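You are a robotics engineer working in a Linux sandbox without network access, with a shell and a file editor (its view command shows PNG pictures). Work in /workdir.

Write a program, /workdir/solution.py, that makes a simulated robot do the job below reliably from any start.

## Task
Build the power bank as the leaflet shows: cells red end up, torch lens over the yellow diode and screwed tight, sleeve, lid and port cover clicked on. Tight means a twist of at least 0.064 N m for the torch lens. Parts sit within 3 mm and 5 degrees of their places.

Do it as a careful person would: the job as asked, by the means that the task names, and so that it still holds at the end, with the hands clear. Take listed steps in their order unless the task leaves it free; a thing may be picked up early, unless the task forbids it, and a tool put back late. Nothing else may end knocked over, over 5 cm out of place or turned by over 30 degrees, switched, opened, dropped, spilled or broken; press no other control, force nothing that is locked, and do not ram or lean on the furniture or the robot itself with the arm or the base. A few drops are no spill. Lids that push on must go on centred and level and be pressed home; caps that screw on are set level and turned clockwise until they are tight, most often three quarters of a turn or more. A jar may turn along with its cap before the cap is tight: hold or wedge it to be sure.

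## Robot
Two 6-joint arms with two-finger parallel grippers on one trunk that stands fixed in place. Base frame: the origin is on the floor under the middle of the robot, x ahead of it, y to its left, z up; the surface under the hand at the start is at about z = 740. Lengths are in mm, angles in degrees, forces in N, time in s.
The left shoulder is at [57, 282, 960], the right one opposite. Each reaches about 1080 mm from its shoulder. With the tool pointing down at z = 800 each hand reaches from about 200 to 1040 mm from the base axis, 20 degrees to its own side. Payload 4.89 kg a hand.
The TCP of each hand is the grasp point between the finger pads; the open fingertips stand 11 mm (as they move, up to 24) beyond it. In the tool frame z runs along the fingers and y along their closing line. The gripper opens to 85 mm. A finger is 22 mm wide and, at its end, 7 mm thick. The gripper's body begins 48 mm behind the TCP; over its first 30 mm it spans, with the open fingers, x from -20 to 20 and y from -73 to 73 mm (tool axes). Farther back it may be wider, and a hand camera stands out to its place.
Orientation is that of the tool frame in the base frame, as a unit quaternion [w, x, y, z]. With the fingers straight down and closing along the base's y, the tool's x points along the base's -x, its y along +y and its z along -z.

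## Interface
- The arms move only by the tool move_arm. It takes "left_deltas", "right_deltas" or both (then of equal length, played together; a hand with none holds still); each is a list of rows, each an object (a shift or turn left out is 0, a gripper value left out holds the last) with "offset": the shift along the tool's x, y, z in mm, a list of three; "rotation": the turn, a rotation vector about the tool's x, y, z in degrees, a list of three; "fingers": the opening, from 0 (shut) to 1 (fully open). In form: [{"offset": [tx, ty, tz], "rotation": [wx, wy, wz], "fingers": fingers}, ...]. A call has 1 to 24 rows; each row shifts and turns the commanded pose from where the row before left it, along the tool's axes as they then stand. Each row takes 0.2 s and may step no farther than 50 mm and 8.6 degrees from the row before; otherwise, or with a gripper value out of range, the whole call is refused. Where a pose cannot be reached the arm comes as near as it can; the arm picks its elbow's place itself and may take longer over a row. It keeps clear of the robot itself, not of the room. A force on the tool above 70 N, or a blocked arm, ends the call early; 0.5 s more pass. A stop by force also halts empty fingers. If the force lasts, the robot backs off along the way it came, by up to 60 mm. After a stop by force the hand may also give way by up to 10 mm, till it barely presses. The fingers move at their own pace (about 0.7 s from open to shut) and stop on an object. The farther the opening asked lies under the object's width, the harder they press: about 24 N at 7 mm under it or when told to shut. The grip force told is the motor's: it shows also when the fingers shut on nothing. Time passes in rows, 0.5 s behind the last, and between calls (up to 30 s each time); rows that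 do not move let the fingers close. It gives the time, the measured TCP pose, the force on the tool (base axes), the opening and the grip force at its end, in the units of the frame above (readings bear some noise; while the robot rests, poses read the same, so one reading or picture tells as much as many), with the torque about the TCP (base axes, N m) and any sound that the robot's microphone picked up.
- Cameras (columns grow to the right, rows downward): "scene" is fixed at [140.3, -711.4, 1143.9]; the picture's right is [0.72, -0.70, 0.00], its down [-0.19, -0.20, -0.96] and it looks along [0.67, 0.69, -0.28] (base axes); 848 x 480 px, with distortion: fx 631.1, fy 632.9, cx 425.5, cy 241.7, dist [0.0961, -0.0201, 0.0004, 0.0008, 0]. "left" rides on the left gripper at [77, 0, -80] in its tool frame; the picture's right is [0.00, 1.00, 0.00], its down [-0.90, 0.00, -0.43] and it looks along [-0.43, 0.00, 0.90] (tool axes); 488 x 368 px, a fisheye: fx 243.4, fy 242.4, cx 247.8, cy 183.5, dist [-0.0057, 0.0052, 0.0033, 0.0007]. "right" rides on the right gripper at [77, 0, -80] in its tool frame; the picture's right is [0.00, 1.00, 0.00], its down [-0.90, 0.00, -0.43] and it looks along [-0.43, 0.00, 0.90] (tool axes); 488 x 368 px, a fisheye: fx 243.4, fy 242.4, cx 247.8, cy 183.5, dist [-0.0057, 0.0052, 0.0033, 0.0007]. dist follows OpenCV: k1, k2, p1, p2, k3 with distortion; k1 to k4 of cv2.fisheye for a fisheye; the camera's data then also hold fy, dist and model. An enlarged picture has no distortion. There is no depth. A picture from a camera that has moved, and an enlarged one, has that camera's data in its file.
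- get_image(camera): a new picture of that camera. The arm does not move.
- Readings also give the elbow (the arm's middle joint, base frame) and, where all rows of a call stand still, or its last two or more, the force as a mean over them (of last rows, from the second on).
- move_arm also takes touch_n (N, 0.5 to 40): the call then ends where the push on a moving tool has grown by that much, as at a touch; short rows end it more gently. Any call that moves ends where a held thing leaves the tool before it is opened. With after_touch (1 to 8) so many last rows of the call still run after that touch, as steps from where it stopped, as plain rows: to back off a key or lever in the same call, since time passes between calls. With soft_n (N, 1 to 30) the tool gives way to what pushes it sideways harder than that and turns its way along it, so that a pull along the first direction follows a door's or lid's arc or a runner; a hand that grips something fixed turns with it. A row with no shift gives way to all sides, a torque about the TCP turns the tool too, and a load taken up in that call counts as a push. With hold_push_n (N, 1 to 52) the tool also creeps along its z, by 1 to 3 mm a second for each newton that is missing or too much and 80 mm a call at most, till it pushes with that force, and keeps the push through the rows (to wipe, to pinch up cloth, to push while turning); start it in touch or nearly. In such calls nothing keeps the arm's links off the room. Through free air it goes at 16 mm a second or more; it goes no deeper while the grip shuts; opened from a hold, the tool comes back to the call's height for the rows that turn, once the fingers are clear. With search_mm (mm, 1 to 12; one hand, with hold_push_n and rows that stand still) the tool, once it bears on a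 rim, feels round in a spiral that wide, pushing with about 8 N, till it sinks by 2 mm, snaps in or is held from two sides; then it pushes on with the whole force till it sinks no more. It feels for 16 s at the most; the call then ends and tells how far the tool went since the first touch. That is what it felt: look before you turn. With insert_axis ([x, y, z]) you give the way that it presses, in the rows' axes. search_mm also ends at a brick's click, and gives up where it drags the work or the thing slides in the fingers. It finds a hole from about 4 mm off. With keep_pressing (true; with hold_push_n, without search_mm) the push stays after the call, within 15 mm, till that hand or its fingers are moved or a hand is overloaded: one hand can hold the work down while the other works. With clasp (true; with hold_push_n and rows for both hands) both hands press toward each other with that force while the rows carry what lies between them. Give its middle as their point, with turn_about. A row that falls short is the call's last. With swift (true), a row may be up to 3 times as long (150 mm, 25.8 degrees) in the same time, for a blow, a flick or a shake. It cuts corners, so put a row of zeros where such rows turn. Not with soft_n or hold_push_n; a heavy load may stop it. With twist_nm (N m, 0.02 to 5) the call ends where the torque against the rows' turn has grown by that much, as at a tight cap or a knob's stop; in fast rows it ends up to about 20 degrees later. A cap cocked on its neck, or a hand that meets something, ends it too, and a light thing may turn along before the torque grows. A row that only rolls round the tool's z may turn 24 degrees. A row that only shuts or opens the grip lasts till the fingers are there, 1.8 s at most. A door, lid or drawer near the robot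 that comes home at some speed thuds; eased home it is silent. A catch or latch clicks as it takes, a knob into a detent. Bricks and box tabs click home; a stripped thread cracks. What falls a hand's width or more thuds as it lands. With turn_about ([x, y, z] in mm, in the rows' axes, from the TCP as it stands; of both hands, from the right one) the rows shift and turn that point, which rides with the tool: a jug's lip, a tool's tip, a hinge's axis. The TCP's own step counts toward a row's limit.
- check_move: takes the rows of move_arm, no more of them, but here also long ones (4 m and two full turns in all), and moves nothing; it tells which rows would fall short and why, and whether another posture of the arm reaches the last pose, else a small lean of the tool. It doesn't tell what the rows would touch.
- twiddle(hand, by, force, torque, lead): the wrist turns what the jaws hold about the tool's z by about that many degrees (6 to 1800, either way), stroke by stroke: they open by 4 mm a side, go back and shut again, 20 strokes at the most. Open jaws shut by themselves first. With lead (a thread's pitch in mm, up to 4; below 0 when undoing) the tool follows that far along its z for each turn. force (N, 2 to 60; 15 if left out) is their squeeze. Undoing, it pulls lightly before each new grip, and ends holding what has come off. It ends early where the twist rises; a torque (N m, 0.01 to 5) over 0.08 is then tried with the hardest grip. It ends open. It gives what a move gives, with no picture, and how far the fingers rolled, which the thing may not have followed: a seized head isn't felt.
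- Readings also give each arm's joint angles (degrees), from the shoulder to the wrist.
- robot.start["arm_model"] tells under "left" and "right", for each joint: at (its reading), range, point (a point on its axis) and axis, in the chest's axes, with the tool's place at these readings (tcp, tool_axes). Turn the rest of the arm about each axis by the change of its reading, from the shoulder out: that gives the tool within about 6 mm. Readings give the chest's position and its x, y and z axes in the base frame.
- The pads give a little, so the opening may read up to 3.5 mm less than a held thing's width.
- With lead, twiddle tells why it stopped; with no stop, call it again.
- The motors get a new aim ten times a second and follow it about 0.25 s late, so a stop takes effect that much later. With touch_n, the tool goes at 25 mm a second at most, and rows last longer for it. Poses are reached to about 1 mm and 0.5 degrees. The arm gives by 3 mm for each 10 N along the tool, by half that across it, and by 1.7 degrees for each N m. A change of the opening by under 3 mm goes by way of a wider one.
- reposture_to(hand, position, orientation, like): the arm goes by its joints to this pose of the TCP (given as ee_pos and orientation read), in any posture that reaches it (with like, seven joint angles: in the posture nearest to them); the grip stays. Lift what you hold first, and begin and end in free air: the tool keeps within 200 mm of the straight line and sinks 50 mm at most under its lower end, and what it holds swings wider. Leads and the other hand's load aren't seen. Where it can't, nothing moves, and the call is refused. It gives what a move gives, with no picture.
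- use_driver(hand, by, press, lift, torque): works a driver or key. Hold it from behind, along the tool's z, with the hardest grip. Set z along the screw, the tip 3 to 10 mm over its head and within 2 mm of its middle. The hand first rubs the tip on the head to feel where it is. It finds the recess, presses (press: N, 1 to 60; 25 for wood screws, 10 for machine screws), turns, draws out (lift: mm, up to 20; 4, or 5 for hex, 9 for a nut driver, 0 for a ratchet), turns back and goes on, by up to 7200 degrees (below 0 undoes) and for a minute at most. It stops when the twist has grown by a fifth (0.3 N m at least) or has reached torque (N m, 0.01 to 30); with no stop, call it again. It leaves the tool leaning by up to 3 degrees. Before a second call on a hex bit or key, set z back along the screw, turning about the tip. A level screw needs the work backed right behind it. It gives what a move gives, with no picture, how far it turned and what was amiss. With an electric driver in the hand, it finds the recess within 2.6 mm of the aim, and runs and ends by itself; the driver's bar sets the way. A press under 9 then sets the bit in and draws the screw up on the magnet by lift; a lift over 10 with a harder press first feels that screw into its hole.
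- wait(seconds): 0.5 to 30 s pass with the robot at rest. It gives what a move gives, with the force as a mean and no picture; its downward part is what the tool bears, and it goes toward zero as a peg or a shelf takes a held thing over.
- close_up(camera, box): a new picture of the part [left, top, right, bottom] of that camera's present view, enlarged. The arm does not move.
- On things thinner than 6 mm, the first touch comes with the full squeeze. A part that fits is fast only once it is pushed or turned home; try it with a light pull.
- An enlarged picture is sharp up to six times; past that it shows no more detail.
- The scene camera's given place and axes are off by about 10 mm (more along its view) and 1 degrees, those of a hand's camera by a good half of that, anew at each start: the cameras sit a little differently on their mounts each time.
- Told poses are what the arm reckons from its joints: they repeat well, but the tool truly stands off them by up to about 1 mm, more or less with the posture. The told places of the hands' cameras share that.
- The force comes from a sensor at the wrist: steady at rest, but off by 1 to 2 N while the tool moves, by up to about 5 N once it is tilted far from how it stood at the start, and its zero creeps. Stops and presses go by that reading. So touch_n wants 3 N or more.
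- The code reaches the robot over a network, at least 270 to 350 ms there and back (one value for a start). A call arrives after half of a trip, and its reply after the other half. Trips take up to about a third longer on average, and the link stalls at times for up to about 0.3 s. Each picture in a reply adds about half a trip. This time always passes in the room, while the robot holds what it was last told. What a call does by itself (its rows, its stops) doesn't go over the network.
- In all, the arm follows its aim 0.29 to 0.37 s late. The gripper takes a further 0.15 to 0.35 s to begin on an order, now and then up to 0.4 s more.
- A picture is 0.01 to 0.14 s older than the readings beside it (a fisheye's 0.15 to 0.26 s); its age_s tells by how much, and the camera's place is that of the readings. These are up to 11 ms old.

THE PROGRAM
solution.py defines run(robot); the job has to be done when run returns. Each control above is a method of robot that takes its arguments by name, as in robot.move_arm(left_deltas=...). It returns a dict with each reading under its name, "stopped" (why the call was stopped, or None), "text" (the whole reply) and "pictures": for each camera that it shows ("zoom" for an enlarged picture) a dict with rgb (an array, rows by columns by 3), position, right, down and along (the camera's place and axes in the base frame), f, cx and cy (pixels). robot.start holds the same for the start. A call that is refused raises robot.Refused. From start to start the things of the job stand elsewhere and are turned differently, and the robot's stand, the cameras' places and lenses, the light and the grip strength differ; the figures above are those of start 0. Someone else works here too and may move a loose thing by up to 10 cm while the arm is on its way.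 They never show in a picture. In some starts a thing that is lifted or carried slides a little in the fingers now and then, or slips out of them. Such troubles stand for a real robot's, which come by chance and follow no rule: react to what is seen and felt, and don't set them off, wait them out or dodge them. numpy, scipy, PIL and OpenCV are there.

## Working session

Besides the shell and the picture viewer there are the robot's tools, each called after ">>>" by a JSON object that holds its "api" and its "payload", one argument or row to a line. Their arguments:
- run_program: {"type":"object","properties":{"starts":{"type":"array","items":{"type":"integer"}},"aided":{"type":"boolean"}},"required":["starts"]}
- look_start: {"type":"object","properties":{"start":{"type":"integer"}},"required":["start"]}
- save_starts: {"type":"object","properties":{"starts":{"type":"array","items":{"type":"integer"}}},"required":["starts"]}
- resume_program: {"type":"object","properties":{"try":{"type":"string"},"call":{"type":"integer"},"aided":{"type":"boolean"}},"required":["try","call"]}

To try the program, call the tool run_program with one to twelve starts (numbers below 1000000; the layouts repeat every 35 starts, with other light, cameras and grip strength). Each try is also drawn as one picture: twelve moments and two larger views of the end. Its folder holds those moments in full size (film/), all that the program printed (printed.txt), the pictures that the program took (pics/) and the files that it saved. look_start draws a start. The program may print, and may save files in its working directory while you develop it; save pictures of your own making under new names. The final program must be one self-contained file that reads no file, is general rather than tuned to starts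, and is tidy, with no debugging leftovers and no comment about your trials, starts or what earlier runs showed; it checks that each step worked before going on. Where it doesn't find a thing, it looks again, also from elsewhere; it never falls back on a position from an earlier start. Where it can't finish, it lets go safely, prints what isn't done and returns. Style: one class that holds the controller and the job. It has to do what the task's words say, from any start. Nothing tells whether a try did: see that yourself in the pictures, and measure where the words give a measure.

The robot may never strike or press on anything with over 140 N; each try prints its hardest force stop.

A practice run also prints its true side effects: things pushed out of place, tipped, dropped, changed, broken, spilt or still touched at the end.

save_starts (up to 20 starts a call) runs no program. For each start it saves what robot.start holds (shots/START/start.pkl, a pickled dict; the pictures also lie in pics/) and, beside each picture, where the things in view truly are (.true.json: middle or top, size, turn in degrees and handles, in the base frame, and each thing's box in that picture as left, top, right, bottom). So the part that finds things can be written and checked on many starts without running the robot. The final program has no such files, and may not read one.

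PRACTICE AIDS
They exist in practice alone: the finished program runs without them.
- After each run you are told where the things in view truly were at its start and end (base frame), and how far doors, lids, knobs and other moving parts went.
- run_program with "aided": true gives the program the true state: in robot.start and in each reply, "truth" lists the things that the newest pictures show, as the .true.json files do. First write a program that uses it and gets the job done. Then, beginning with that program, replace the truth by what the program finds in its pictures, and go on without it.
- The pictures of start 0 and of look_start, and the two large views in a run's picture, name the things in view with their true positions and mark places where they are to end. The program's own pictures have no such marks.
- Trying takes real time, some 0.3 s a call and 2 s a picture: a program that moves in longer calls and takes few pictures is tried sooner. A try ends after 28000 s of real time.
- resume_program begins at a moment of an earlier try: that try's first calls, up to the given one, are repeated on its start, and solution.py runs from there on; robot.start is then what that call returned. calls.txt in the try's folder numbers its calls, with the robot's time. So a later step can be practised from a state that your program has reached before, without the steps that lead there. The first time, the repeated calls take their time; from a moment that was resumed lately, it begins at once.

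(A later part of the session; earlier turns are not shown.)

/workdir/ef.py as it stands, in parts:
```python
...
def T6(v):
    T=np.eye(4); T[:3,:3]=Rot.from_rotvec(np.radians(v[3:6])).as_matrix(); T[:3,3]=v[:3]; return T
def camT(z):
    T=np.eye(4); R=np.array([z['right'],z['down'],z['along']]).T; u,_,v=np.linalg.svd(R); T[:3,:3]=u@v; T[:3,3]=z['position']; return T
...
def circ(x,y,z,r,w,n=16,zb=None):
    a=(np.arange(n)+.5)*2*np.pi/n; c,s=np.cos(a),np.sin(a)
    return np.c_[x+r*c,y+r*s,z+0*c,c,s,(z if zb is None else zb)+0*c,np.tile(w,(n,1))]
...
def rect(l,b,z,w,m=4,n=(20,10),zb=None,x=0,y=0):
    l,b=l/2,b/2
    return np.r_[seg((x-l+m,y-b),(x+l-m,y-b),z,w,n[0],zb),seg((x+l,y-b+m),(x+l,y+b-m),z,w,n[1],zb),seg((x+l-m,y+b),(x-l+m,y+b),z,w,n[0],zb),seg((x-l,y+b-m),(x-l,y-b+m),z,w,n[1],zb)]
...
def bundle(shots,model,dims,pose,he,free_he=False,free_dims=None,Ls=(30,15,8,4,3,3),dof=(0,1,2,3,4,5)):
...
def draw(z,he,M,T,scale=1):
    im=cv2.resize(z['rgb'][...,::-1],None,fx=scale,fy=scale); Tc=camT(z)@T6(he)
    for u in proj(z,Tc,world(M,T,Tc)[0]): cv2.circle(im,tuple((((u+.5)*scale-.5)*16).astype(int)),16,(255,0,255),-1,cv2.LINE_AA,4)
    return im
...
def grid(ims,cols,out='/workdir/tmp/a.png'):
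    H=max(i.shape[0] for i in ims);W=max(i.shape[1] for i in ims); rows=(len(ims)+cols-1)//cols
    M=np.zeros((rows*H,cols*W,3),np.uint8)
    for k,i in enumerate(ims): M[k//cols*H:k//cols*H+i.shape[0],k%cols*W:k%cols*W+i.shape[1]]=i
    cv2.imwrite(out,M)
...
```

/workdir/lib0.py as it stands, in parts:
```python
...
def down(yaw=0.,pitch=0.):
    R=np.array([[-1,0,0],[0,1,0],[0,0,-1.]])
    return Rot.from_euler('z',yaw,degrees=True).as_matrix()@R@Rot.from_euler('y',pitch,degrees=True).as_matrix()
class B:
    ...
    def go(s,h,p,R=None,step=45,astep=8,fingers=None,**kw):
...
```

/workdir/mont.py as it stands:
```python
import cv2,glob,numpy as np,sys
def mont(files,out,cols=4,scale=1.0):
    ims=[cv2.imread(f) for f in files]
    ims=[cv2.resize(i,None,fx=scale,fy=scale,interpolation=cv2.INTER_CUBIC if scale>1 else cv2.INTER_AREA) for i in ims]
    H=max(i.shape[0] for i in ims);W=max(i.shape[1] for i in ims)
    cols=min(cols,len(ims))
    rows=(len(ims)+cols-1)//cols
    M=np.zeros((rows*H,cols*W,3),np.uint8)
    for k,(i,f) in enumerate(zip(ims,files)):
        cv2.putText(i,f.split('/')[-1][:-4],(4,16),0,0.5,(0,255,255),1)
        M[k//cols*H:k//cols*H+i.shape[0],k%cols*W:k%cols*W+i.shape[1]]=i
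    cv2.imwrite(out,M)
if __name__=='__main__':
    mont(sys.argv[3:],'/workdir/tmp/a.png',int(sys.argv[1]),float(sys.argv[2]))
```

```bash
cd /workdir; cat runs/006*/printed.txt | cut -c1-175 | sed 's/ pics.*//; s/q \[[^]]*\]//' | head -64; python3 mont.py 4 0.9 $(ls runs/006_start0/pics/*.png | grep -v 000_ | head -8)
```

```text
t2.1 left want [ 500.  450. 1000.] at [500.2, 450.0, 999.6]  F [0.6, -0.4, 0.0] T [0.08, 0.08, 0.0] w 85.1 g 0.0 stop None
t5.1 right want [790. -60. 800.] at [789.2, -60.3, 799.3]  F [-0.7, -0.2, -0.4] T [0.02, -0.1, 0.0] w 85.1 g 0.0 stop None
t6.4 right want [790. -60. 800.] at [789.9, -59.6, 800.8]  F [-0.3, -0.5, -0.4] T [0.08, -0.05, -0.01] w 85.1 g 0.0 stop None
t7.6 right want [790. -60. 800.] at [790.8, -60.3, 799.7]  F [-0.1, -0.4, -1.0] T [0.07, -0.01, 0.0] w 85.1 g 0.0 stop None
t8.9 right want [790. -60. 800.] at [789.7, -59.6, 800.1]  F [0.0, -0.6, -0.2] T [0.08, 0.01, -0.02] w 85.1 g 0.1 stop None
t10.1 right want None at [789.8, -59.6, 800.1]  F [-0.4, -0.5, 0.0] T [0.05, -0.05, -0.01] w 85.1 g 0.0 stop None
t11.3 right want None at [789.8, -59.6, 800.1]  F [-0.6, -0.6, -0.1] T [0.08, -0.08, -0.01] w 85.1 g 0.0 stop None
t12.6 right want None at [789.8, -59.6, 800.1]  F [0.0, -0.2, -0.2] T [0.03, 0.01, -0.02] w 85.1 g 0.1 stop None
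t13.8 right want None at [789.8, -59.6, 800.1]  F [-0.3, -0.7, -0.1] T [0.1, -0.04, -0.01] w 85.1 g 0.2 stop None
t15.1 right want None at [788.4, -59.7, 800.0]  F [-0.7, -0.9, 0.0] T [0.14, -0.11, -0.01] w 85.1 g 0.1 stop None
t17.0 right want None at [788.4, -59.6, 800.1]  F [-0.8, -0.7, -0.3] T [0.11, -0.11, -0.02] w 85.1 g 0.1 stop None
t18.3 right want [790. -60. 780.] at [790.3, -59.4, 780.2]  F [-0.1, -0.7, -0.5] T [0.09, -0.01, -0.01] w 85.1 g 0.1 stop None
t19.6 right want None at [789.4, -60.4, 779.6]  F [-0.7, -0.3, -0.2] T [0.04, -0.1, 0.0] w 85.1 g 0.0 stop None
t25.1 right want None at [789.6, -60.0, 759.1]  F [0.4, -0.6, 0.8] T [0.07, 0.04, 0.0] w 85.1 g 0.6 stop stopped in row 23 (right hand): the force on 
time: 25.1 stopped in row 23 (right hand): the force on the tool changed by as much as was asked; the commanded pose now lies on the row's line, as far along as the tool got
t26.5 right want None at [789.6, -60.0, 759.1]  F [0.4, -0.6, 0.2] T [0.06, 0.03, -0.01] w 85.1 g 0.1 stop None
t28.5 right want [790. -60. 780.] at [789.7, -60.2, 780.0]  F [-0.3, 0.0, 0.3] T [0.0, -0.05, -0.02] w 60.5 g 0.1 stop None
t29.7 right want None at [789.7, -60.2, 779.9]  F [-0.6, -0.5, -0.4] T [0.07, -0.09, -0.02] w 60.5 g 0.0 stop None
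t33.8 right want None at [790.0, -60.0, 767.1]  F [-1.1, -0.7, 0.7] T [0.09, -0.14, 0.0] w 60.5 g 0.1 stop stopped in row 16 (right hand): the force on
time: 33.8 stopped in row 16 (right hand): the force on the tool changed by as much as was asked; the commanded pose now lies on the row's line, as far along as the tool got
t35.2 right want None at [790.0, -60.0, 767.1]  F [-1.1, -0.7, 0.1] T [0.09, -0.14, 0.0] w 60.5 g 0.0 stop None
t37.1 right want [790. -60. 780.] at [789.9, -60.0, 779.5]  F [-0.5, -0.2, -0.9] T [0.03, -0.08, -0.01] w 46.4 g 0.1 stop None
t38.4 right want None at [789.9, -60.0, 779.5]  F [-0.4, -0.4, -0.6] T [0.05, -0.05, -0.02] w 46.4 g 0.2 stop None
t42.0 right want None at [790.3, -59.9, 769.7]  F [-0.2, -0.8, 1.1] T [0.11, -0.04, -0.02] w 46.4 g 0.1 stop stopped in row 13 (right hand): the force 
time: 42.0 stopped in row 13 (right hand): the force on the tool changed by as much as was asked; the commanded pose now lies on the row's line, as far along as the tool got
t43.4 right want None at [790.3, -59.9, 769.8]  F [-0.4, -1.0, 0.8] T [0.15, -0.05, -0.02] w 46.4 g 0.0 stop None
t45.4 right want [790. -60. 780.] at [789.6, -60.5, 780.0]  F [-0.7, -0.3, -0.2] T [0.04, -0.09, -0.03] w 36.5 g 0.0 stop None
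t46.6 right want None at [789.6, -60.5, 780.0]  F [-0.4, -0.4, -0.2] T [0.05, -0.04, -0.02] w 36.5 g 0.0 stop None
t49.9 right want None at [789.9, -60.4, 771.2]  F [-0.4, -0.5, 0.3] T [0.06, -0.08, -0.01] w 36.5 g 0.0 stop stopped in row 12 (right hand): the force 
time: 49.9 stopped in row 12 (right hand): the force on the tool changed by as much as was asked; the commanded pose now lies on the row's line, as far along as the tool got
t51.3 right want None at [789.9, -60.3, 771.2]  F [-0.9, -0.8, -0.2] T [0.1, -0.12, -0.01] w 36.5 g 0.1 stop None
t53.3 right want [790. -60. 780.] at [789.6, -60.4, 779.8]  F [-0.8, 0.2, -1.0] T [-0.03, -0.11, -0.02] w 18.2 g 0.1 stop None
t54.5 right want None at [789.6, -60.4, 779.8]  F [-0.9, 0.4, -0.9] T [-0.05, -0.12, -0.03] w 18.2 g 0.0 stop None
t57.5 right want None at [789.9, -60.2, 772.4]  F [-0.1, -0.3, 1.0] T [0.04, -0.05, 0.0] w 18.2 g 0.1 stop stopped in row 11 (right hand): the force on
time: 57.5 stopped in row 11 (right hand): the force on the tool changed by as much as was asked; the commanded pose now lies on the row's line, as far along as the tool got
t58.9 right want None at [789.8, -60.2, 772.4]  F [-0.2, -0.3, 0.6] T [0.04, -0.02, 0.0] w 18.2 g 0.0 stop None
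t60.8 right want [790. -60. 780.] at [790.2, -59.7, 779.9]  F [-0.4, 0.3, -0.6] T [-0.04, -0.06, -0.03] w 0.0 g 17.6 stop None
t62.0 right want None at [790.2, -59.7, 779.9]  F [0.0, -0.2, -0.8] T [0.02, 0.01, -0.02] w 0.0 g 17.7 stop None
t65.2 right want None at [790.4, -59.8, 772.1]  F [-0.4, -1.1, 0.7] T [0.15, -0.09, 0.0] w 0.0 g 14.5 stop stopped in row 11 (right hand): the force on
time: 65.2 stopped in row 11 (right hand): the force on the tool changed by as much as was asked; the commanded pose now lies on the row's line, as far along as the tool got
t66.5 right want None at [790.3, -59.8, 772.1]  F [-0.4, -0.9, -0.1] T [0.12, -0.07, -0.01] w 0.0 g 17.5 stop None
t67.8 right want None at [790.3, -59.8, 772.1]  F [-0.8, -1.1, 2.2] T [0.12, -0.07, 0.01] w 0.0 g 14.2 stop None
t69.1 right want None at [790.3, -59.8, 772.1]  F [-1.1, -1.1, 4.4] T [0.1, -0.03, 0.01] w 0.0 g 14.2 stop None
t70.3 right want None at [790.3, -59.8, 772.0]  F [-1.7, -1.3, 6.5] T [0.07, 0.0, 0.02] w 0.0 g 13.9 stop None
t71.6 right want None at [790.3, -59.8, 772.0]  F [-2.3, -1.4, 8.3] T [0.06, 0.0, 0.0] w 0.0 g 14.5 stop None
t74.0 right want [ 700. -150.  880.] at [700.3, -150.1, 876.5]  F [0.2, -0.4, -0.6] T [0.06, 0.03, -0.02] w 85.1 g 0.0 stop None
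t75.3 right want [ 700. -150.  880.] at [700.4, -150.0, 879.5]  F [-0.3, 0.1, -0.4] T [-0.02, -0.03, -0.03] w 85.1 g 0.1 stop None
t76.5 right want None at [700.4, -149.9, 879.5]  F [-0.1, 0.3, -0.2] T [-0.04, -0.02, -0.03] w 85.1 g 0.1 stop None
t81.0 right want [ 700. -150.  880.] at [700.4, -150.1, 879.5]  F [-0.6, -0.2, -1.0] T [0.05, -0.08, -0.01] w 85.1 g 0.0 stop None
t82.3 right want [ 700. -150.  880.] at [699.9, -149.5, 880.6]  F [0.0, -0.5, -1.2] T [0.08, 0.0, -0.03] w 85.1 g 0.0 stop None
t83.5 right want None at [699.9, -149.6, 880.6]  F [0.1, -0.2, -1.2] T [0.03, 0.01, -0.03] w 85.1 g 0.0 stop None
t86.6 right want [ 700. -150.  880.] at [700.6, -150.1, 879.5]  F [-1.3, -0.7, -0.8] T [0.1, -0.18, -0.02] w 46.4 g 0.1 stop None
t87.8 right want [ 700. -150.  880.] at [699.1, -150.4, 880.3]  F [-0.7, -0.5, -0.8] T [0.08, -0.08, -0.02] w 46.4 g 0.1 stop None
t89.1 right want None at [699.3, -150.2, 880.3]  F [-0.1, -1.4, -0.1] T [0.2, -0.02, -0.02] w 46.4 g 0.0 stop None
t92.1 right want [ 700. -150.  880.] at [700.0, -149.5, 880.2]  F [0.5, -0.2, -0.7] T [0.04, 0.08, -0.01] w 18.2 g 0.1 stop None
t93.3 right want [ 700. -150.  880.] at [700.0, -149.5, 880.3]  F [-1.1, -0.2, -0.6] T [0.03, -0.15, -0.02] w 18.2 g 0.0 stop None
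t94.6 right want None at [700.0, -149.6, 880.3]  F [-1.2, -0.1, -0.3] T [0.02, -0.17, -0.01] w 18.2 g 0.1 stop None
t97.9 right want [ 700. -150.  880.] at [700.5, -150.4, 879.5]  F [0.0, -1.3, -0.6] T [0.19, 0.0, -0.02] w 85.1 g 0.0 stop None
t100.5 right want [ 952.9 -370.   835.8] at [952.1, -371.6, 835.3]  F [-0.9, -0.2, 0.5] T [0.02, -0.11, -0.02] w 85.1 g 0.0 stop None
zoom cover [200, 104, 299, 202] 1139.2 235.0 396.8
t102.7 right want [ 901.2 -370.   834.7] at [901.5, -369.3, 835.1]  F [0.1, -0.4, -1.4] T [0.01, -0.09, -0.02] w 85.1 g 0.1 stop None
zoom cover [201, 121, 292, 212] 1261.1 250.8 337.2
t106.5 right want [ 934.5 -401.   837.8] at [933.9, -400.8, 837.0]  F [-1.6, 0.2, -0.8] T [-0.02, -0.19, -0.12] w 85.1 g 0.2 stop None
zoom cover [201, 122, 293, 214] 1247.4 248.1 327.9
```

View /workdir/tmp/a.png

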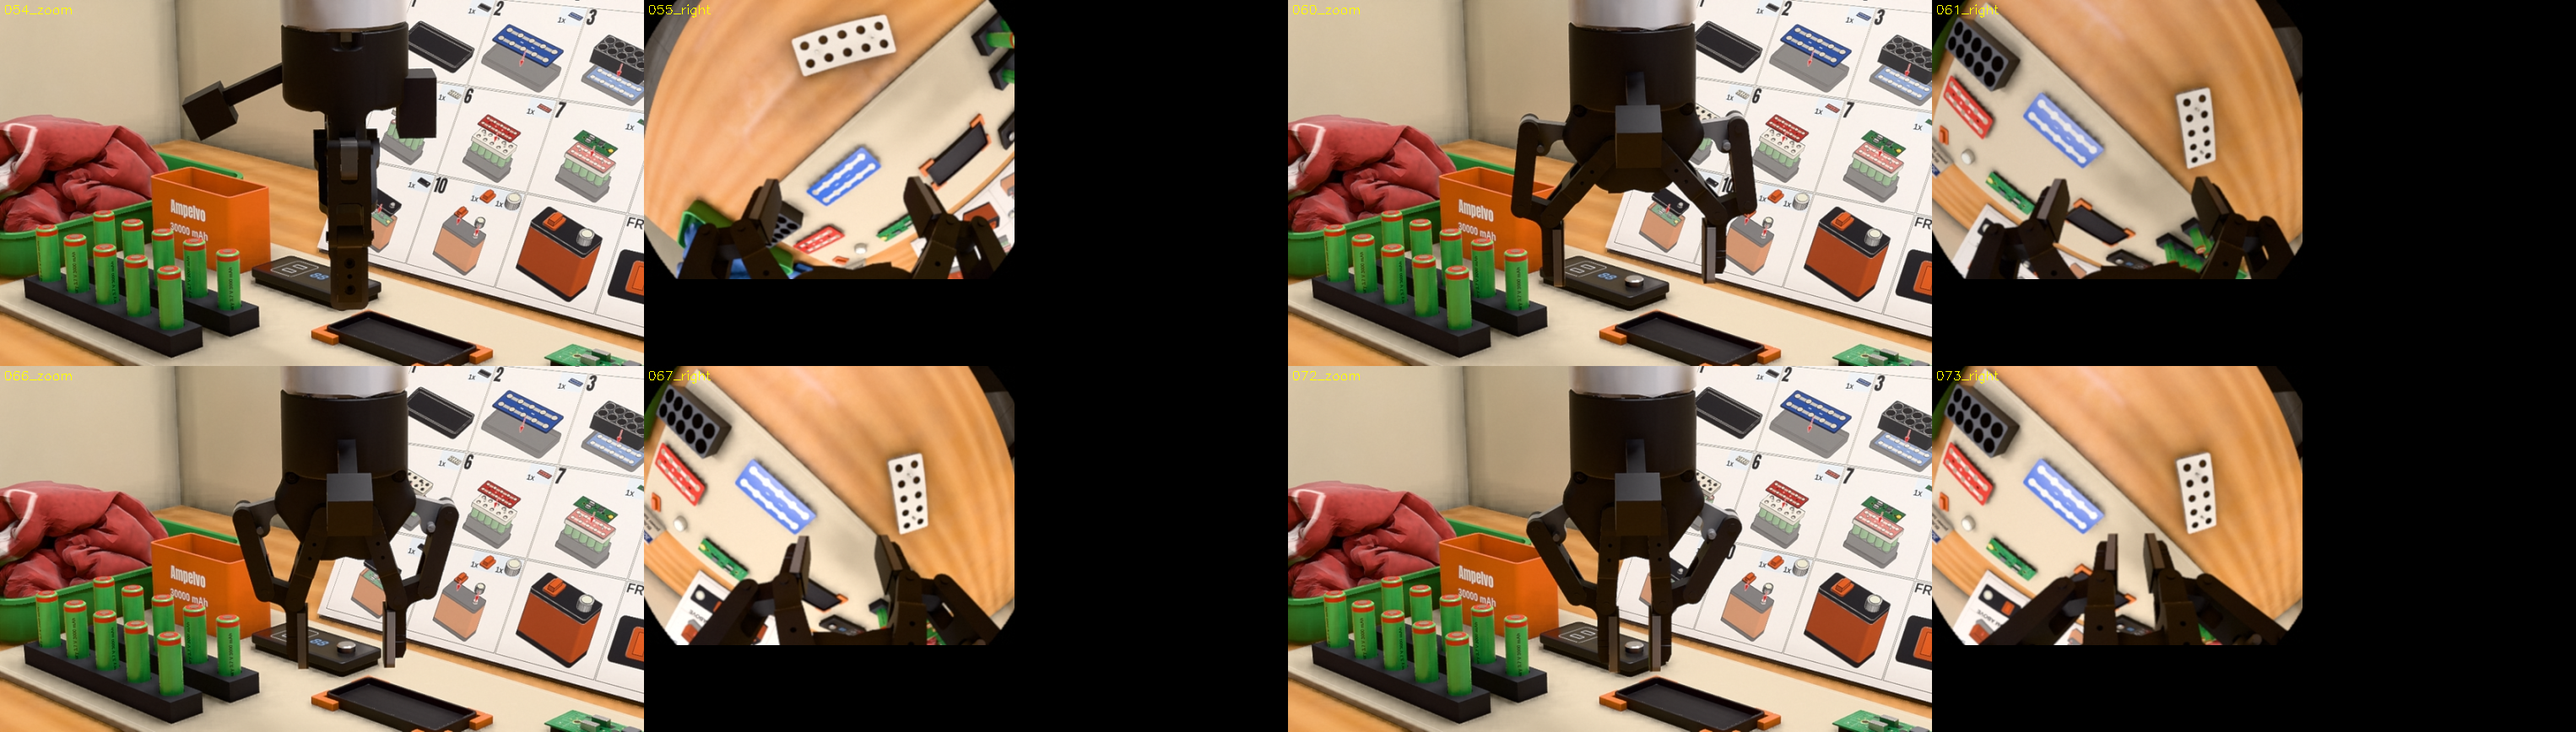

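```bash
cd /workdir; cat lib0.py > solution.py; cat >> solution.py <<'E'
def run(robot):
    b=B(robot); h='right'
    b.go(h,[865,-45,880],down(0))
    c=np.array([865,-45,880.]); R=down(0)
    def mv(rows,tag,**kw):
        nonlocal c
        for d in rows: c=c+np.array(d)
        b.last=robot.move_arm(right_deltas=[{'offset':(R.T@np.array(d,float)).tolist()} for d in rows],**kw)
        p=np.array(b.last['right_ee_pos'])
        print(tag,b.last['time'],np.round(c,1),p,np.round(p-c,1),b.last['right_orientation'],b.last['right_wrist_force'])
    Z=[0,0,0]
    for i in range(3): mv([Z],'zero')
    mv([Z]*10,'zero10')
    for i in range(8): mv([[.2,0,0]],'x+.2')
    for i in range(8): mv([[0,.2,0]],'y+.2')
    for i in range(6): mv([[0,-.5,0]],'y-.5')
    for i in range(4): mv([[0,0,10],[0,0,-10]],'updown')
    for i in range(4): mv([[0,0,10]]+[[0,0,-1]]*10,'updownslow')
    for i in range(4): mv([[0,0,10],[0,0,-10]]+[Z]*6,'updownwait')
    for i in range(5): mv([[0,0,-1]]*5,'down5')
    for i in range(5): mv([[0,0,-1]]*5,'down5t',touch_n=5)
    for i in range(4): mv([[0,0,25],[0,0,-25]],'updown25')
    for i in range(4): mv([[0,0,3],[0,0,-3]],'updown3')
E
```

```text
(no output)
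```

>>> {"api": "run_program", "payload": {
  "starts": [0]
}}

```text
start 0: the program ran to its end; ended at 99 s after 57 calls; force stops 0; side effects: none; picture: runs/007_start0/film.png
truly, at the start (base frame, mm): minus plate middle [760.0, -200.0, 757.0], turned -90.0 degrees; deep cell holder middle [755.0, -356.0, 763.0], turned -87.0 degrees; battery cell middle [745.0, 255.0, 780.0], turned -90.0 degrees; battery cell middle [745.0, 213.0, 780.0], turned -43.0 degrees; battery cell middle [745.0, 171.0, 780.0], turned 4.0 degrees; battery cell middle [745.0, 129.0, 780.0], turned 51.0 degrees; battery cell middle [745.0, 87.0, 780.0], turned 98.0 degrees; battery cell middle [805.0, 255.0, 780.0], turned 145.0 degrees; battery cell middle [805.0, 213.0, 780.0], turned -168.0 degrees; battery cell middle [805.0, 171.0, 780.0], turned -121.0 degrees; battery cell middle [805.0, 129.0, 780.0], turned -74.0 degrees; battery cell middle [805.0, 87.0, 780.0], turned -27.0 degrees; shallow cell holder middle [634.0, -77.0, 750.0], turned 63.0 degrees; plus plate middle [842.0, -340.0, 757.0], turned -90.0 degrees; circuit board middle [925.0, -200.0, 760.0], turned -90.0 degrees; case sleeve middle [915.0, 240.0, 785.0], turned -90.0 degrees
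truly, at the end (base frame, mm): minus plate middle [760.0, -200.0, 757.0], turned -90.0 degrees; deep cell holder middle [755.0, -356.0, 763.0], turned -87.0 degrees; battery cell middle [745.0, 255.0, 780.0], turned -90.0 degrees; battery cell middle [745.0, 213.0, 780.0], turned -43.0 degrees; battery cell middle [745.0, 171.0, 780.0], turned 4.0 degrees; battery cell middle [745.0, 129.0, 780.0], turned 51.0 degrees; battery cell middle [745.0, 87.0, 780.0], turned 98.0 degrees; battery cell middle [805.0, 255.0, 780.0], turned 145.0 degrees; battery cell middle [805.0, 213.0, 780.0], turned -168.0 degrees; battery cell middle [805.0, 171.0, 780.0], turned -121.0 degrees; battery cell middle [805.0, 129.0, 780.0], turned -74.0 degrees; battery cell middle [805.0, 87.0, 780.0], turned -27.0 degrees; shallow cell holder middle [634.0, -77.0, 750.0], turned 63.0 degrees; plus plate middle [842.0, -340.0, 757.0], turned -90.0 degrees; circuit board middle [925.0, -200.0, 760.0], turned -90.0 degrees; case sleeve middle [915.0, 240.0, 785.0], turned -90.0 degrees
1 880.1] [-0.   0.3  0.1] [0.001, 0.0, 1.0, 0.0] [-0.8, -0.3, 0.0]
updownwait 58.7 [866.6 -46.4 880. ] [866.6 -46.  880.2] [-0.   0.4  0.2] [0.001, 0.0, 1.0, 0.0] [-0.6, -0.9, 0.2]
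updownwait 61.4 [866.6 -46.4 880. ] [866.1 -46.6 880.1] [-0.5 -0.2  0.1] [0.001, 0.0, 1.0, 0.0] [-0.2, 0.1, -0.1]
updownwait 64.0 [866.6 -46.4 880. ] [866.1 -46.5 880.2] [-0.5 -0.1  0.2] [0.001, 0.0, 1.0, 0.0] [-0.3, 0.0, -0.1]
updownwait 66.6 [866.6 -46.4 880. ] [866.1 -46.5 879.8] [-0.5 -0.1 -0.2] [0.001, 0.0, 1.0, 0.0] [-0.2, -0.6, -0.4]
down5 68.7 [866.6 -46.4 875. ] [866.2 -46.2 875.1] [-0.4  0.2  0.1] [0.001, 0.0, 1.0, 0.0] [-0.5, -0.6, 0.2]
down5 70.7 [866.6 -46.4 870. ] [866.1 -46.2 869.9] [-0.5  0.2 -0.1] [0.001, 0.0, 1.0, 0.0] [0.0, -0.2, -0.1]
down5 73.0 [866.6 -46.4 865. ] [866.1 -46.3 864.9] [-0.5  0.1 -0.1] [0.001, 0.0, 1.0, 0.0] [-0.8, -0.2, 0.1]
down5 75.2 [866.6 -46.4 860. ] [866.7 -46.3 860.1] [0.1 0.1 0.1] [0.001, 0.0, 1.0, 0.0] [-0.2, 0.5, -0.3]
down5 77.2 [866.6 -46.4 855. ] [866.4 -46.3 855.1] [-0.2  0.1  0.1] [0.001, 0.0, 1.0, 0.0] [-0.3, 0.0, 0.1]
down5t 79.3 [866.6 -46.4 850. ] [866.3 -46.  849.9] [-0.3  0.4 -0.1] [0.001, 0.0, 1.0, 0.0] [-0.2, -0.4, -0.2]
down5t 81.3 [866.6 -46.4 845. ] [866.4 -46.  844.6] [-0.2  0.4 -0.4] [0.001, 0.0, 1.0, 0.0] [-0.3, -0.6, -0.4]
down5t 83.4 [866.6 -46.4 840. ] [866.4 -46.  839.5] [-0.2  0.4 -0.5] [0.001, 0.0, 1.0, 0.0] [-0.7, -0.4, 0.0]
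down5t 85.5 [866.6 -46.4 835. ] [866.9 -46.5 834.7] [ 0.3 -0.1 -0.3] [0.001, 0.0, 1.0, 0.0] [-0.4, -0.7, 0.0]
down5t 87.5 [866.6 -46.4 830. ] [866.9 -46.4 829.8] [ 0.3 -0.  -0.2] [0.001, 0.0, 1.0, 0.0] [-0.9, -0.1, -0.1]
updown25 89.0 [866.6 -46.4 830. ] [866.9 -46.3 829.7] [ 0.3  0.1 -0.3] [0.0, 0.0, 1.0, 0.0] [0.0, -1.5, -0.2]
updown25 90.4 [866.6 -46.4 830. ] [866.6 -46.2 829.8] [-0.   0.2 -0.2] [0.0, 0.0, 1.0, 0.0] [-1.3, -0.6, -0.4]
updown25 91.8 [866.6 -46.4 830. ] [866.8 -46.1 830. ] [0.2 0.3 0. ] [0.001, 0.0, 1.0, 0.0] [0.1, 0.1, -0.7]
updown25 93.2 [866.6 -46.4 830. ] [867.4 -46.6 829.9] [ 0.8 -0.2 -0.1] [0.001, 0.0, 1.0, 0.0] [-1.3, -0.5, -0.1]
updown3 94.7 [866.6 -46.4 830. ] [866.9 -46.3 830. ] [0.3 0.1 0. ] [0.001, 0.0, 1.0, 0.0] [-0.9, -0.8, -0.4]
updown3 96.2 [866.6 -46.4 830. ] [866.9 -46.2 829.7] [ 0.3  0.2 -0.3] [0.001, 0.0, 1.0, 0.0] [-0.3, -0.7, -0.5]
updown3 97.6 [866.6 -46.4 830. ] [867.  -46.2 829.9] [ 0.4  0.2 -0.1] [0.001, 0.0, 1.0, 0.0] [0.6, -0.4, -0.2]
updown3 99.2 [866.6 -46.4 830. ] [867.  -46.2 830.1] [0.4 0.2 0.1] [0.001, 0.0, 1.0, 0.0] [0.0, -0.2, -0.1]
```

```bash
cd /workdir; cat runs/007*/printed.txt | head -40;  python3 mont.py 4 0.95 $(ls runs/006_start0/pics/*.png | grep -v 000_ | tail -12)
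```

```text
t2.7 right want [865. -45. 880.] at [864.6, -44.8, 879.7] q [-0.001, 0.0, 1.0, -0.001] F [-0.8, -0.8, -0.3] T [0.11, -0.13, -0.02] w 85.1 g 0.1 stop None pics [] {"right joints allow a turn about the tool's z of": [150.0, -190.0]}
zero 3.9 [865. -45. 880.] [864.7 -44.9 879.6] [-0.3  0.1 -0.4] [0.001, 0.0, 1.0, 0.0] [-0.3, -0.7, -0.5]
zero 5.2 [865. -45. 880.] [864.7 -44.9 879.6] [-0.3  0.1 -0.4] [0.001, 0.0, 1.0, 0.0] [-0.6, -0.4, -0.4]
zero 6.4 [865. -45. 880.] [864.7 -44.9 879.6] [-0.3  0.1 -0.4] [0.001, 0.0, 1.0, 0.0] [-0.4, -0.6, -0.6]
zero10 9.4 [865. -45. 880.] [864.8 -44.9 879.6] [-0.2  0.1 -0.4] [0.001, 0.0, 1.0, 0.0] [-0.4, -0.9, -0.3]
x+.2 10.7 [865.2 -45.  880. ] [864.7 -44.9 879.6] [-0.5  0.1 -0.4] [0.001, 0.0, 1.0, 0.0] [-0.8, -0.7, -0.4]
x+.2 11.9 [865.4 -45.  880. ] [864.7 -44.9 879.6] [-0.7  0.1 -0.4] [0.001, 0.0, 1.0, 0.0] [-0.5, -0.4, -0.3]
x+.2 13.2 [865.6 -45.  880. ] [865.9 -44.7 879.7] [ 0.3  0.3 -0.3] [0.0, 0.0, 1.0, 0.0] [-0.9, -1.3, -0.4]
x+.2 14.5 [865.8 -45.  880. ] [865.9 -45.  879.8] [ 0.1  0.  -0.2] [0.001, 0.0, 1.0, 0.0] [-0.9, -0.7, -0.6]
x+.2 15.8 [866. -45. 880.] [865.9 -45.  879.8] [-0.1  0.  -0.2] [0.001, 0.0, 1.0, 0.0] [-1.0, -0.5, -0.4]
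x+.2 17.0 [866.2 -45.  880. ] [865.9 -45.  879.8] [-0.3  0.  -0.2] [0.001, 0.0, 1.0, 0.0] [-1.1, -0.7, -0.3]
x+.2 18.2 [866.4 -45.  880. ] [865.9 -45.  879.8] [-0.5  0.  -0.2] [0.001, 0.0, 1.0, 0.0] [-0.9, -0.8, -0.6]
x+.2 19.5 [866.6 -45.  880. ] [866.8 -45.1 879.8] [ 0.2 -0.1 -0.2] [0.001, 0.0, 1.0, 0.0] [-1.1, -0.3, -0.1]
y+.2 20.7 [866.6 -44.8 880. ] [866.8 -45.  880. ] [ 0.2 -0.2  0. ] [0.001, 0.0, 1.0, 0.0] [-0.7, 0.2, 0.3]
y+.2 22.0 [866.6 -44.6 880. ] [866.8 -45.  880. ] [ 0.2 -0.4  0. ] [0.001, 0.0, 1.0, 0.0] [-0.8, 0.3, -0.2]
y+.2 23.3 [866.6 -44.4 880. ] [866.8 -45.  880. ] [ 0.2 -0.6  0. ] [0.001, 0.0, 1.0, 0.0] [-0.5, -0.2, -0.2]
y+.2 24.6 [866.6 -44.2 880. ] [867.4 -44.2 880.1] [ 0.8 -0.   0.1] [0.001, 0.0, 1.0, 0.0] [-0.5, -0.1, -0.4]
y+.2 25.8 [866.6 -44.  880. ] [867.4 -44.2 880.1] [ 0.8 -0.2  0.1] [0.001, 0.0, 1.0, 0.0] [0.0, -0.6, -0.1]
y+.2 27.0 [866.6 -43.8 880. ] [866.6 -43.6 879.8] [-0.   0.2 -0.2] [0.001, 0.0, 1.0, 0.0] [-0.5, -0.8, -1.1]
y+.2 28.3 [866.6 -43.6 880. ] [866.7 -43.9 879.6] [ 0.1 -0.3 -0.4] [0.001, 0.0, 1.0, 0.0] [-0.8, -0.6, -0.3]
y+.2 29.5 [866.6 -43.4 880. ] [866.7 -43.8 879.6] [ 0.1 -0.4 -0.4] [0.001, 0.0, 1.0, 0.0] [-0.8, -0.6, -0.6]
y-.5 30.8 [866.6 -43.9 880. ] [866.7 -43.9 879.6] [ 0.1 -0.  -0.4] [0.001, 0.0, 1.0, 0.0] [-0.7, -0.7, -0.7]
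y-.5 32.0 [866.6 -44.4 880. ] [866.7 -43.9 879.6] [ 0.1  0.5 -0.4] [0.001, 0.0, 1.0, 0.0] [-0.8, -0.3, -0.9]
y-.5 33.3 [866.6 -44.9 880. ] [866.8 -45.1 879.8] [ 0.2 -0.2 -0.2] [0.001, 0.0, 1.0, 0.0] [-0.9, -0.6, -0.8]
y-.5 34.6 [866.6 -45.4 880. ] [866.7 -45.1 879.8] [ 0.1  0.3 -0.2] [0.001, 0.0, 1.0, 0.0] [-1.0, -0.9, -0.2]
y-.5 35.9 [866.6 -45.9 880. ] [866.7 -45.  879.8] [ 0.1  0.9 -0.2] [0.001, 0.0, 1.0, 0.0] [-0.8, -0.8, -0.1]
y-.5 37.2 [866.6 -46.4 880. ] [866.6 -46.6 879.9] [-0.  -0.2 -0.1] [0.001, 0.0, 1.0, 0.0] [-0.4, -0.8, -0.7]
updown 38.6 [866.6 -46.4 880. ] [866.5 -46.5 880.1] [-0.1 -0.1  0.1] [0.001, 0.0, 1.0, 0.0] [-0.4, -0.3, -0.5]
updown 40.1 [866.6 -46.4 880. ] [866.5 -46.4 880.1] [-0.1 -0.   0.1] [0.001, 0.0, 1.0, 0.0] [-0.7, 0.3, -0.5]
updown 41.5 [866.6 -46.4 880. ] [866.6 -46.3 879.9] [-0.   0.1 -0.1] [0.001, 0.0, 1.0, 0.0] [-0.2, -1.0, 0.6]
updown 43.0 [866.6 -46.4 880. ] [866.5 -46.3 880.1] [-0.1  0.1  0.1] [0.001, 0.0, 1.0, 0.0] [-0.1, -1.0, 0.4]
updownslow 46.3 [866.6 -46.4 880. ] [866.6 -46.2 879.6] [-0.   0.2 -0.4] [0.001, 0.0, 1.0, 0.0] [-0.1, -1.2, 0.3]
updownslow 49.6 [866.6 -46.4 880. ] [866.5 -46.1 880. ] [-0.1  0.3  0. ] [0.001, 0.0, 1.0, 0.0] [-0.9, -1.0, -0.1]
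updownslow 52.8 [866.6 -46.4 880. ] [866.6 -46.1 879.9] [-0.   0.3 -0.1] [0.001, 0.0, 1.0, 0.0] [-1.0, 0.2, 0.0]
updownslow 56.0 [866.6 -46.4 880. ] [866.6 -46.1 880.1] [-0.   0.3  0.1] [0.001, 0.0, 1.0, 0.0] [-0.8, -0.3, 0.0]
updownwait 58.7 [866.6 -46.4 880. ] [866.6 -46.  880.2] [-0.   0.4  0.2] [0.001, 0.0, 1.0, 0.0] [-0.6, -0.9, 0.2]
updownwait 61.4 [866.6 -46.4 880. ] [866.1 -46.6 880.1] [-0.5 -0.2  0.1] [0.001, 0.0, 1.0, 0.0] [-0.2, 0.1, -0.1]
updownwait 64.0 [866.6 -46.4 880. ] [866.1 -46.5 880.2] [-0.5 -0.1  0.2] [0.001, 0.0, 1.0, 0.0] [-0.3, 0.0, -0.1]
updownwait 66.6 [866.6 -46.4 880. ] [866.1 -46.5 879.8] [-0.5 -0.1 -0.2] [0.001, 0.0, 1.0, 0.0] [-0.2, -0.6, -0.4]
down5 68.7 [866.6 -46.4 875. ] [866.2 -46.2 875.1] [-0.4  0.2  0.1] [0.001, 0.0, 1.0, 0.0] [-0.5, -0.6, 0.2]
```

View /workdir/tmp/a.png

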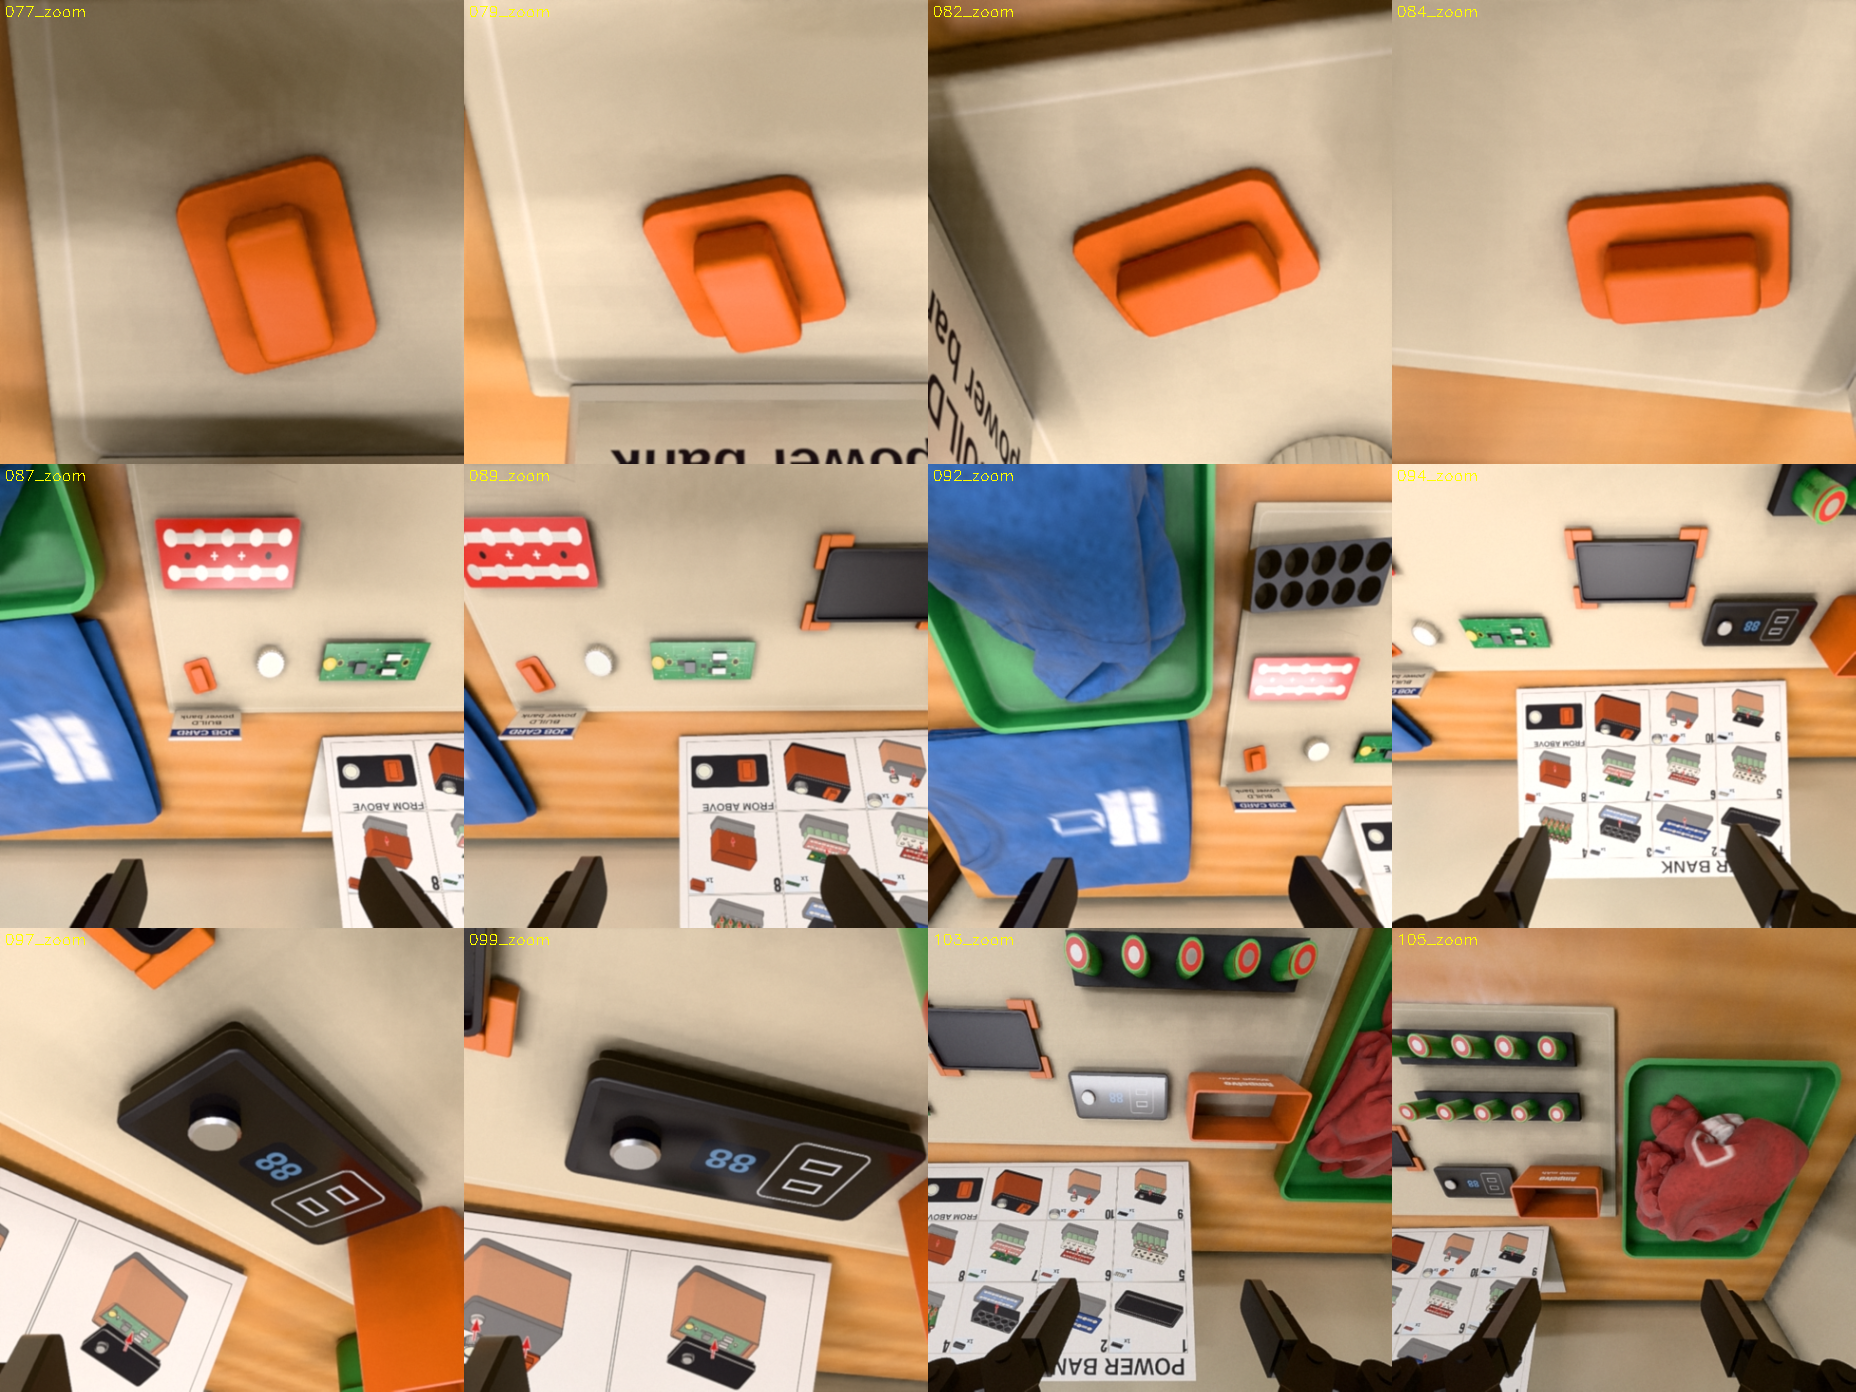

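```bash
cd /workdir; cat > m4.py <<'E'
from ef import *
np.set_printoptions(suppress=True,linewidth=200)
S=pickle.load(open('runs/006_start0/shots.pkl','rb')); S5=pickle.load(open('runs/005_start0/shots.pkl','rb'))
he=np.array([-7.58,-1.75,-2.42,0.59,0.1,0.3])
G=lambda t,S=S:[z for z in S if z['tag']==t]
ims=[]
def show(t,m,d,pose,k=(0,1,2),S=S,he=he):
    for i in k: ims.append(draw(G(t,S)[i],he,m(**d),T6(pose)))
def tri(obs,he=he):
    A=0;b=0
    for z,u in obs:
        Tc=camT(z)@T6(he); d=Tc[:3,:3]@[(u[0]-z['cx'])/z['f'],(u[1]-z['cy'])/z['f'],1]; d/=np.linalg.norm(d); M=np.eye(3)-np.outer(d,d); A=A+M; b=b+M@Tc[:3,3]
    return np.linalg.solve(A,b).round(1)
def hit(z,u,zz,he=he):
    Tc=camT(z)@T6(he); d=Tc[:3,:3]@[(u[0]-z['cx'])/z['f'],(u[1]-z['cy'])/z['f'],1]; return (Tc[:3,3]+d*(zz-Tc[2,3])/d[2]).round(1)
def cover(l,b,t): return rect(l,b,0,RED,zb=-t,m=4,n=(10,8))
pose,_,d=bundle(G('cover'),cover,dict(l=34,b=26,t=3),[940.5,-369.8,752,0,0,16],he,Ls=(20,10,6,4,4),dof=(0,1,2,5))
def tab(l,b,h): return rect(l,b,h,RED,m=2,n=(10,4))
show('cover',lambda **k:np.r_[cover(**k),tab(24,12,10)],d,pose,(0,1,2,3))
def lid(l,b,t,fx,fl,fb,nx,nr,nz): return np.r_[rect(l,b,0,-LUM,m=6,zb=-t),rect(fl,fb,0,LUM,m=4,n=(8,8),x=fx),rect(fl-1.6,fb-1.6,0,-LUM,m=4,n=(8,8),x=fx),circ(nx,0,nz,nr,LUM,24)]
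d=dict(l=116,b=52,t=8,fx=-27,fl=29,fb=37,nx=38,nr=7,nz=7)
pose,_,d=bundle(G('lid'),lid,d,[925.5,90,762,0,0,-90],he,Ls=(15,10,6,4,4),dof=(0,1,2,5)); show('lid',lid,d,pose,(0,1))
R=G('room'); k=1/0.95
f=lambda i,x,y:(R[i],((x-464*(i%4))*k,(y-464-464*(i//4)*0)*k))
print('card top', tri([f(0,169,737),f(1,499,737)]),tri([f(0,241,737),f(1,572,737)]),'card bottom',hit(*f(0,175,709),748),hit(*f(0,238,709),748))
print('leaflet foot',hit(*f(3,1517,688),740),hit(*f(3,1786,681),740), 'top ray',[hit(*f(3,1546,878),z) for z in (930,950,970,990)])
print('bin R',[hit(*f(2,*u),790) for u in ((1218,480),(1212,718),(975,730))], 'cloth',[hit(*f(2,*u),755) for u in ((1192,722),(1190,880))],'mat',hit(*f(2,1256,504),748),hit(*f(2,1221,784),748),'table',hit(*f(2,1250,900),740))
g=lambda i,x,y:(R[i],((x-464*(i-2))*k,(y-928)*k)); z6=np.zeros(6)
print('bin L',[hit(*g(5,*u),790,z6) for u in ((1625,1062),(1623,1255),(1838,1062))],'mat',hit(*g(5,1614,1007),748,z6),hit(*g(5,1614,1216),748,z6), 'rack',[hit(*g(5,1578,1036),z,z6) for z in (765,768)],hit(*g(5,1578,1066),768,z6))
grid(ims,3)
E
python3 m4.py
```

```text
pose [ 941.55 -369.65  753.      0.      0.     16.3 ] he [-7.58 -1.75 -2.42  0.59  0.1   0.3 ] {'l': 32.98, 'b': 25.28, 't': 3.92} med 0.39 n 138
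pose [940.68 105.86 744.81   0.     0.   -89.86] he [-7.58 -1.75 -2.42  0.59  0.1   0.3 ] {'l': 127.65, 'b': 58.18, 't': 8.98, 'fx': -25.32, 'fl': 33.06, 'fb': 41.11, 'nx': 37.6, 'nr': 9.39, 'nz': 5.84} med 0.3 n 168
card top [ 980.5 -400.   804.5] [ 981.3 -328.4  803.7] card bottom [ 981.  -401.6  748. ] [ 981.4 -330.4  748. ]
leaflet foot [1026.7 -227.7  740. ] [1016.3  200.9  740. ] top ray [array([1843.3, -373.9,  930. ]), array([1668.4, -323.4,  950. ]), array([1493.5, -272.9,  970. ]), array([1318.7, -222.4,  990. ])]
bin R [array([ 701.9, -447.8,  790. ]), array([ 872., -436.,  790.]), array([ 884.2, -679.6,  790. ])] cloth [array([ 890.6, -452.3,  755. ]), array([1171.8, -440.3,  755. ])] mat [ 707.4 -409.9  748. ] [ 981.1 -407.9  748. ] table [1250.7 -321.9  740. ]
bin L [array([763.8, 330.6, 790. ]), array([1047.1,  326.9,  790. ]), array([764.4, 561.7, 790. ])] mat [714.6 318.7 748. ] [990.6 310.8 748. ] rack [array([740.4, 278.5, 765. ]), array([740.6, 279. , 768. ])] [767.7 275.7 768. ]
```

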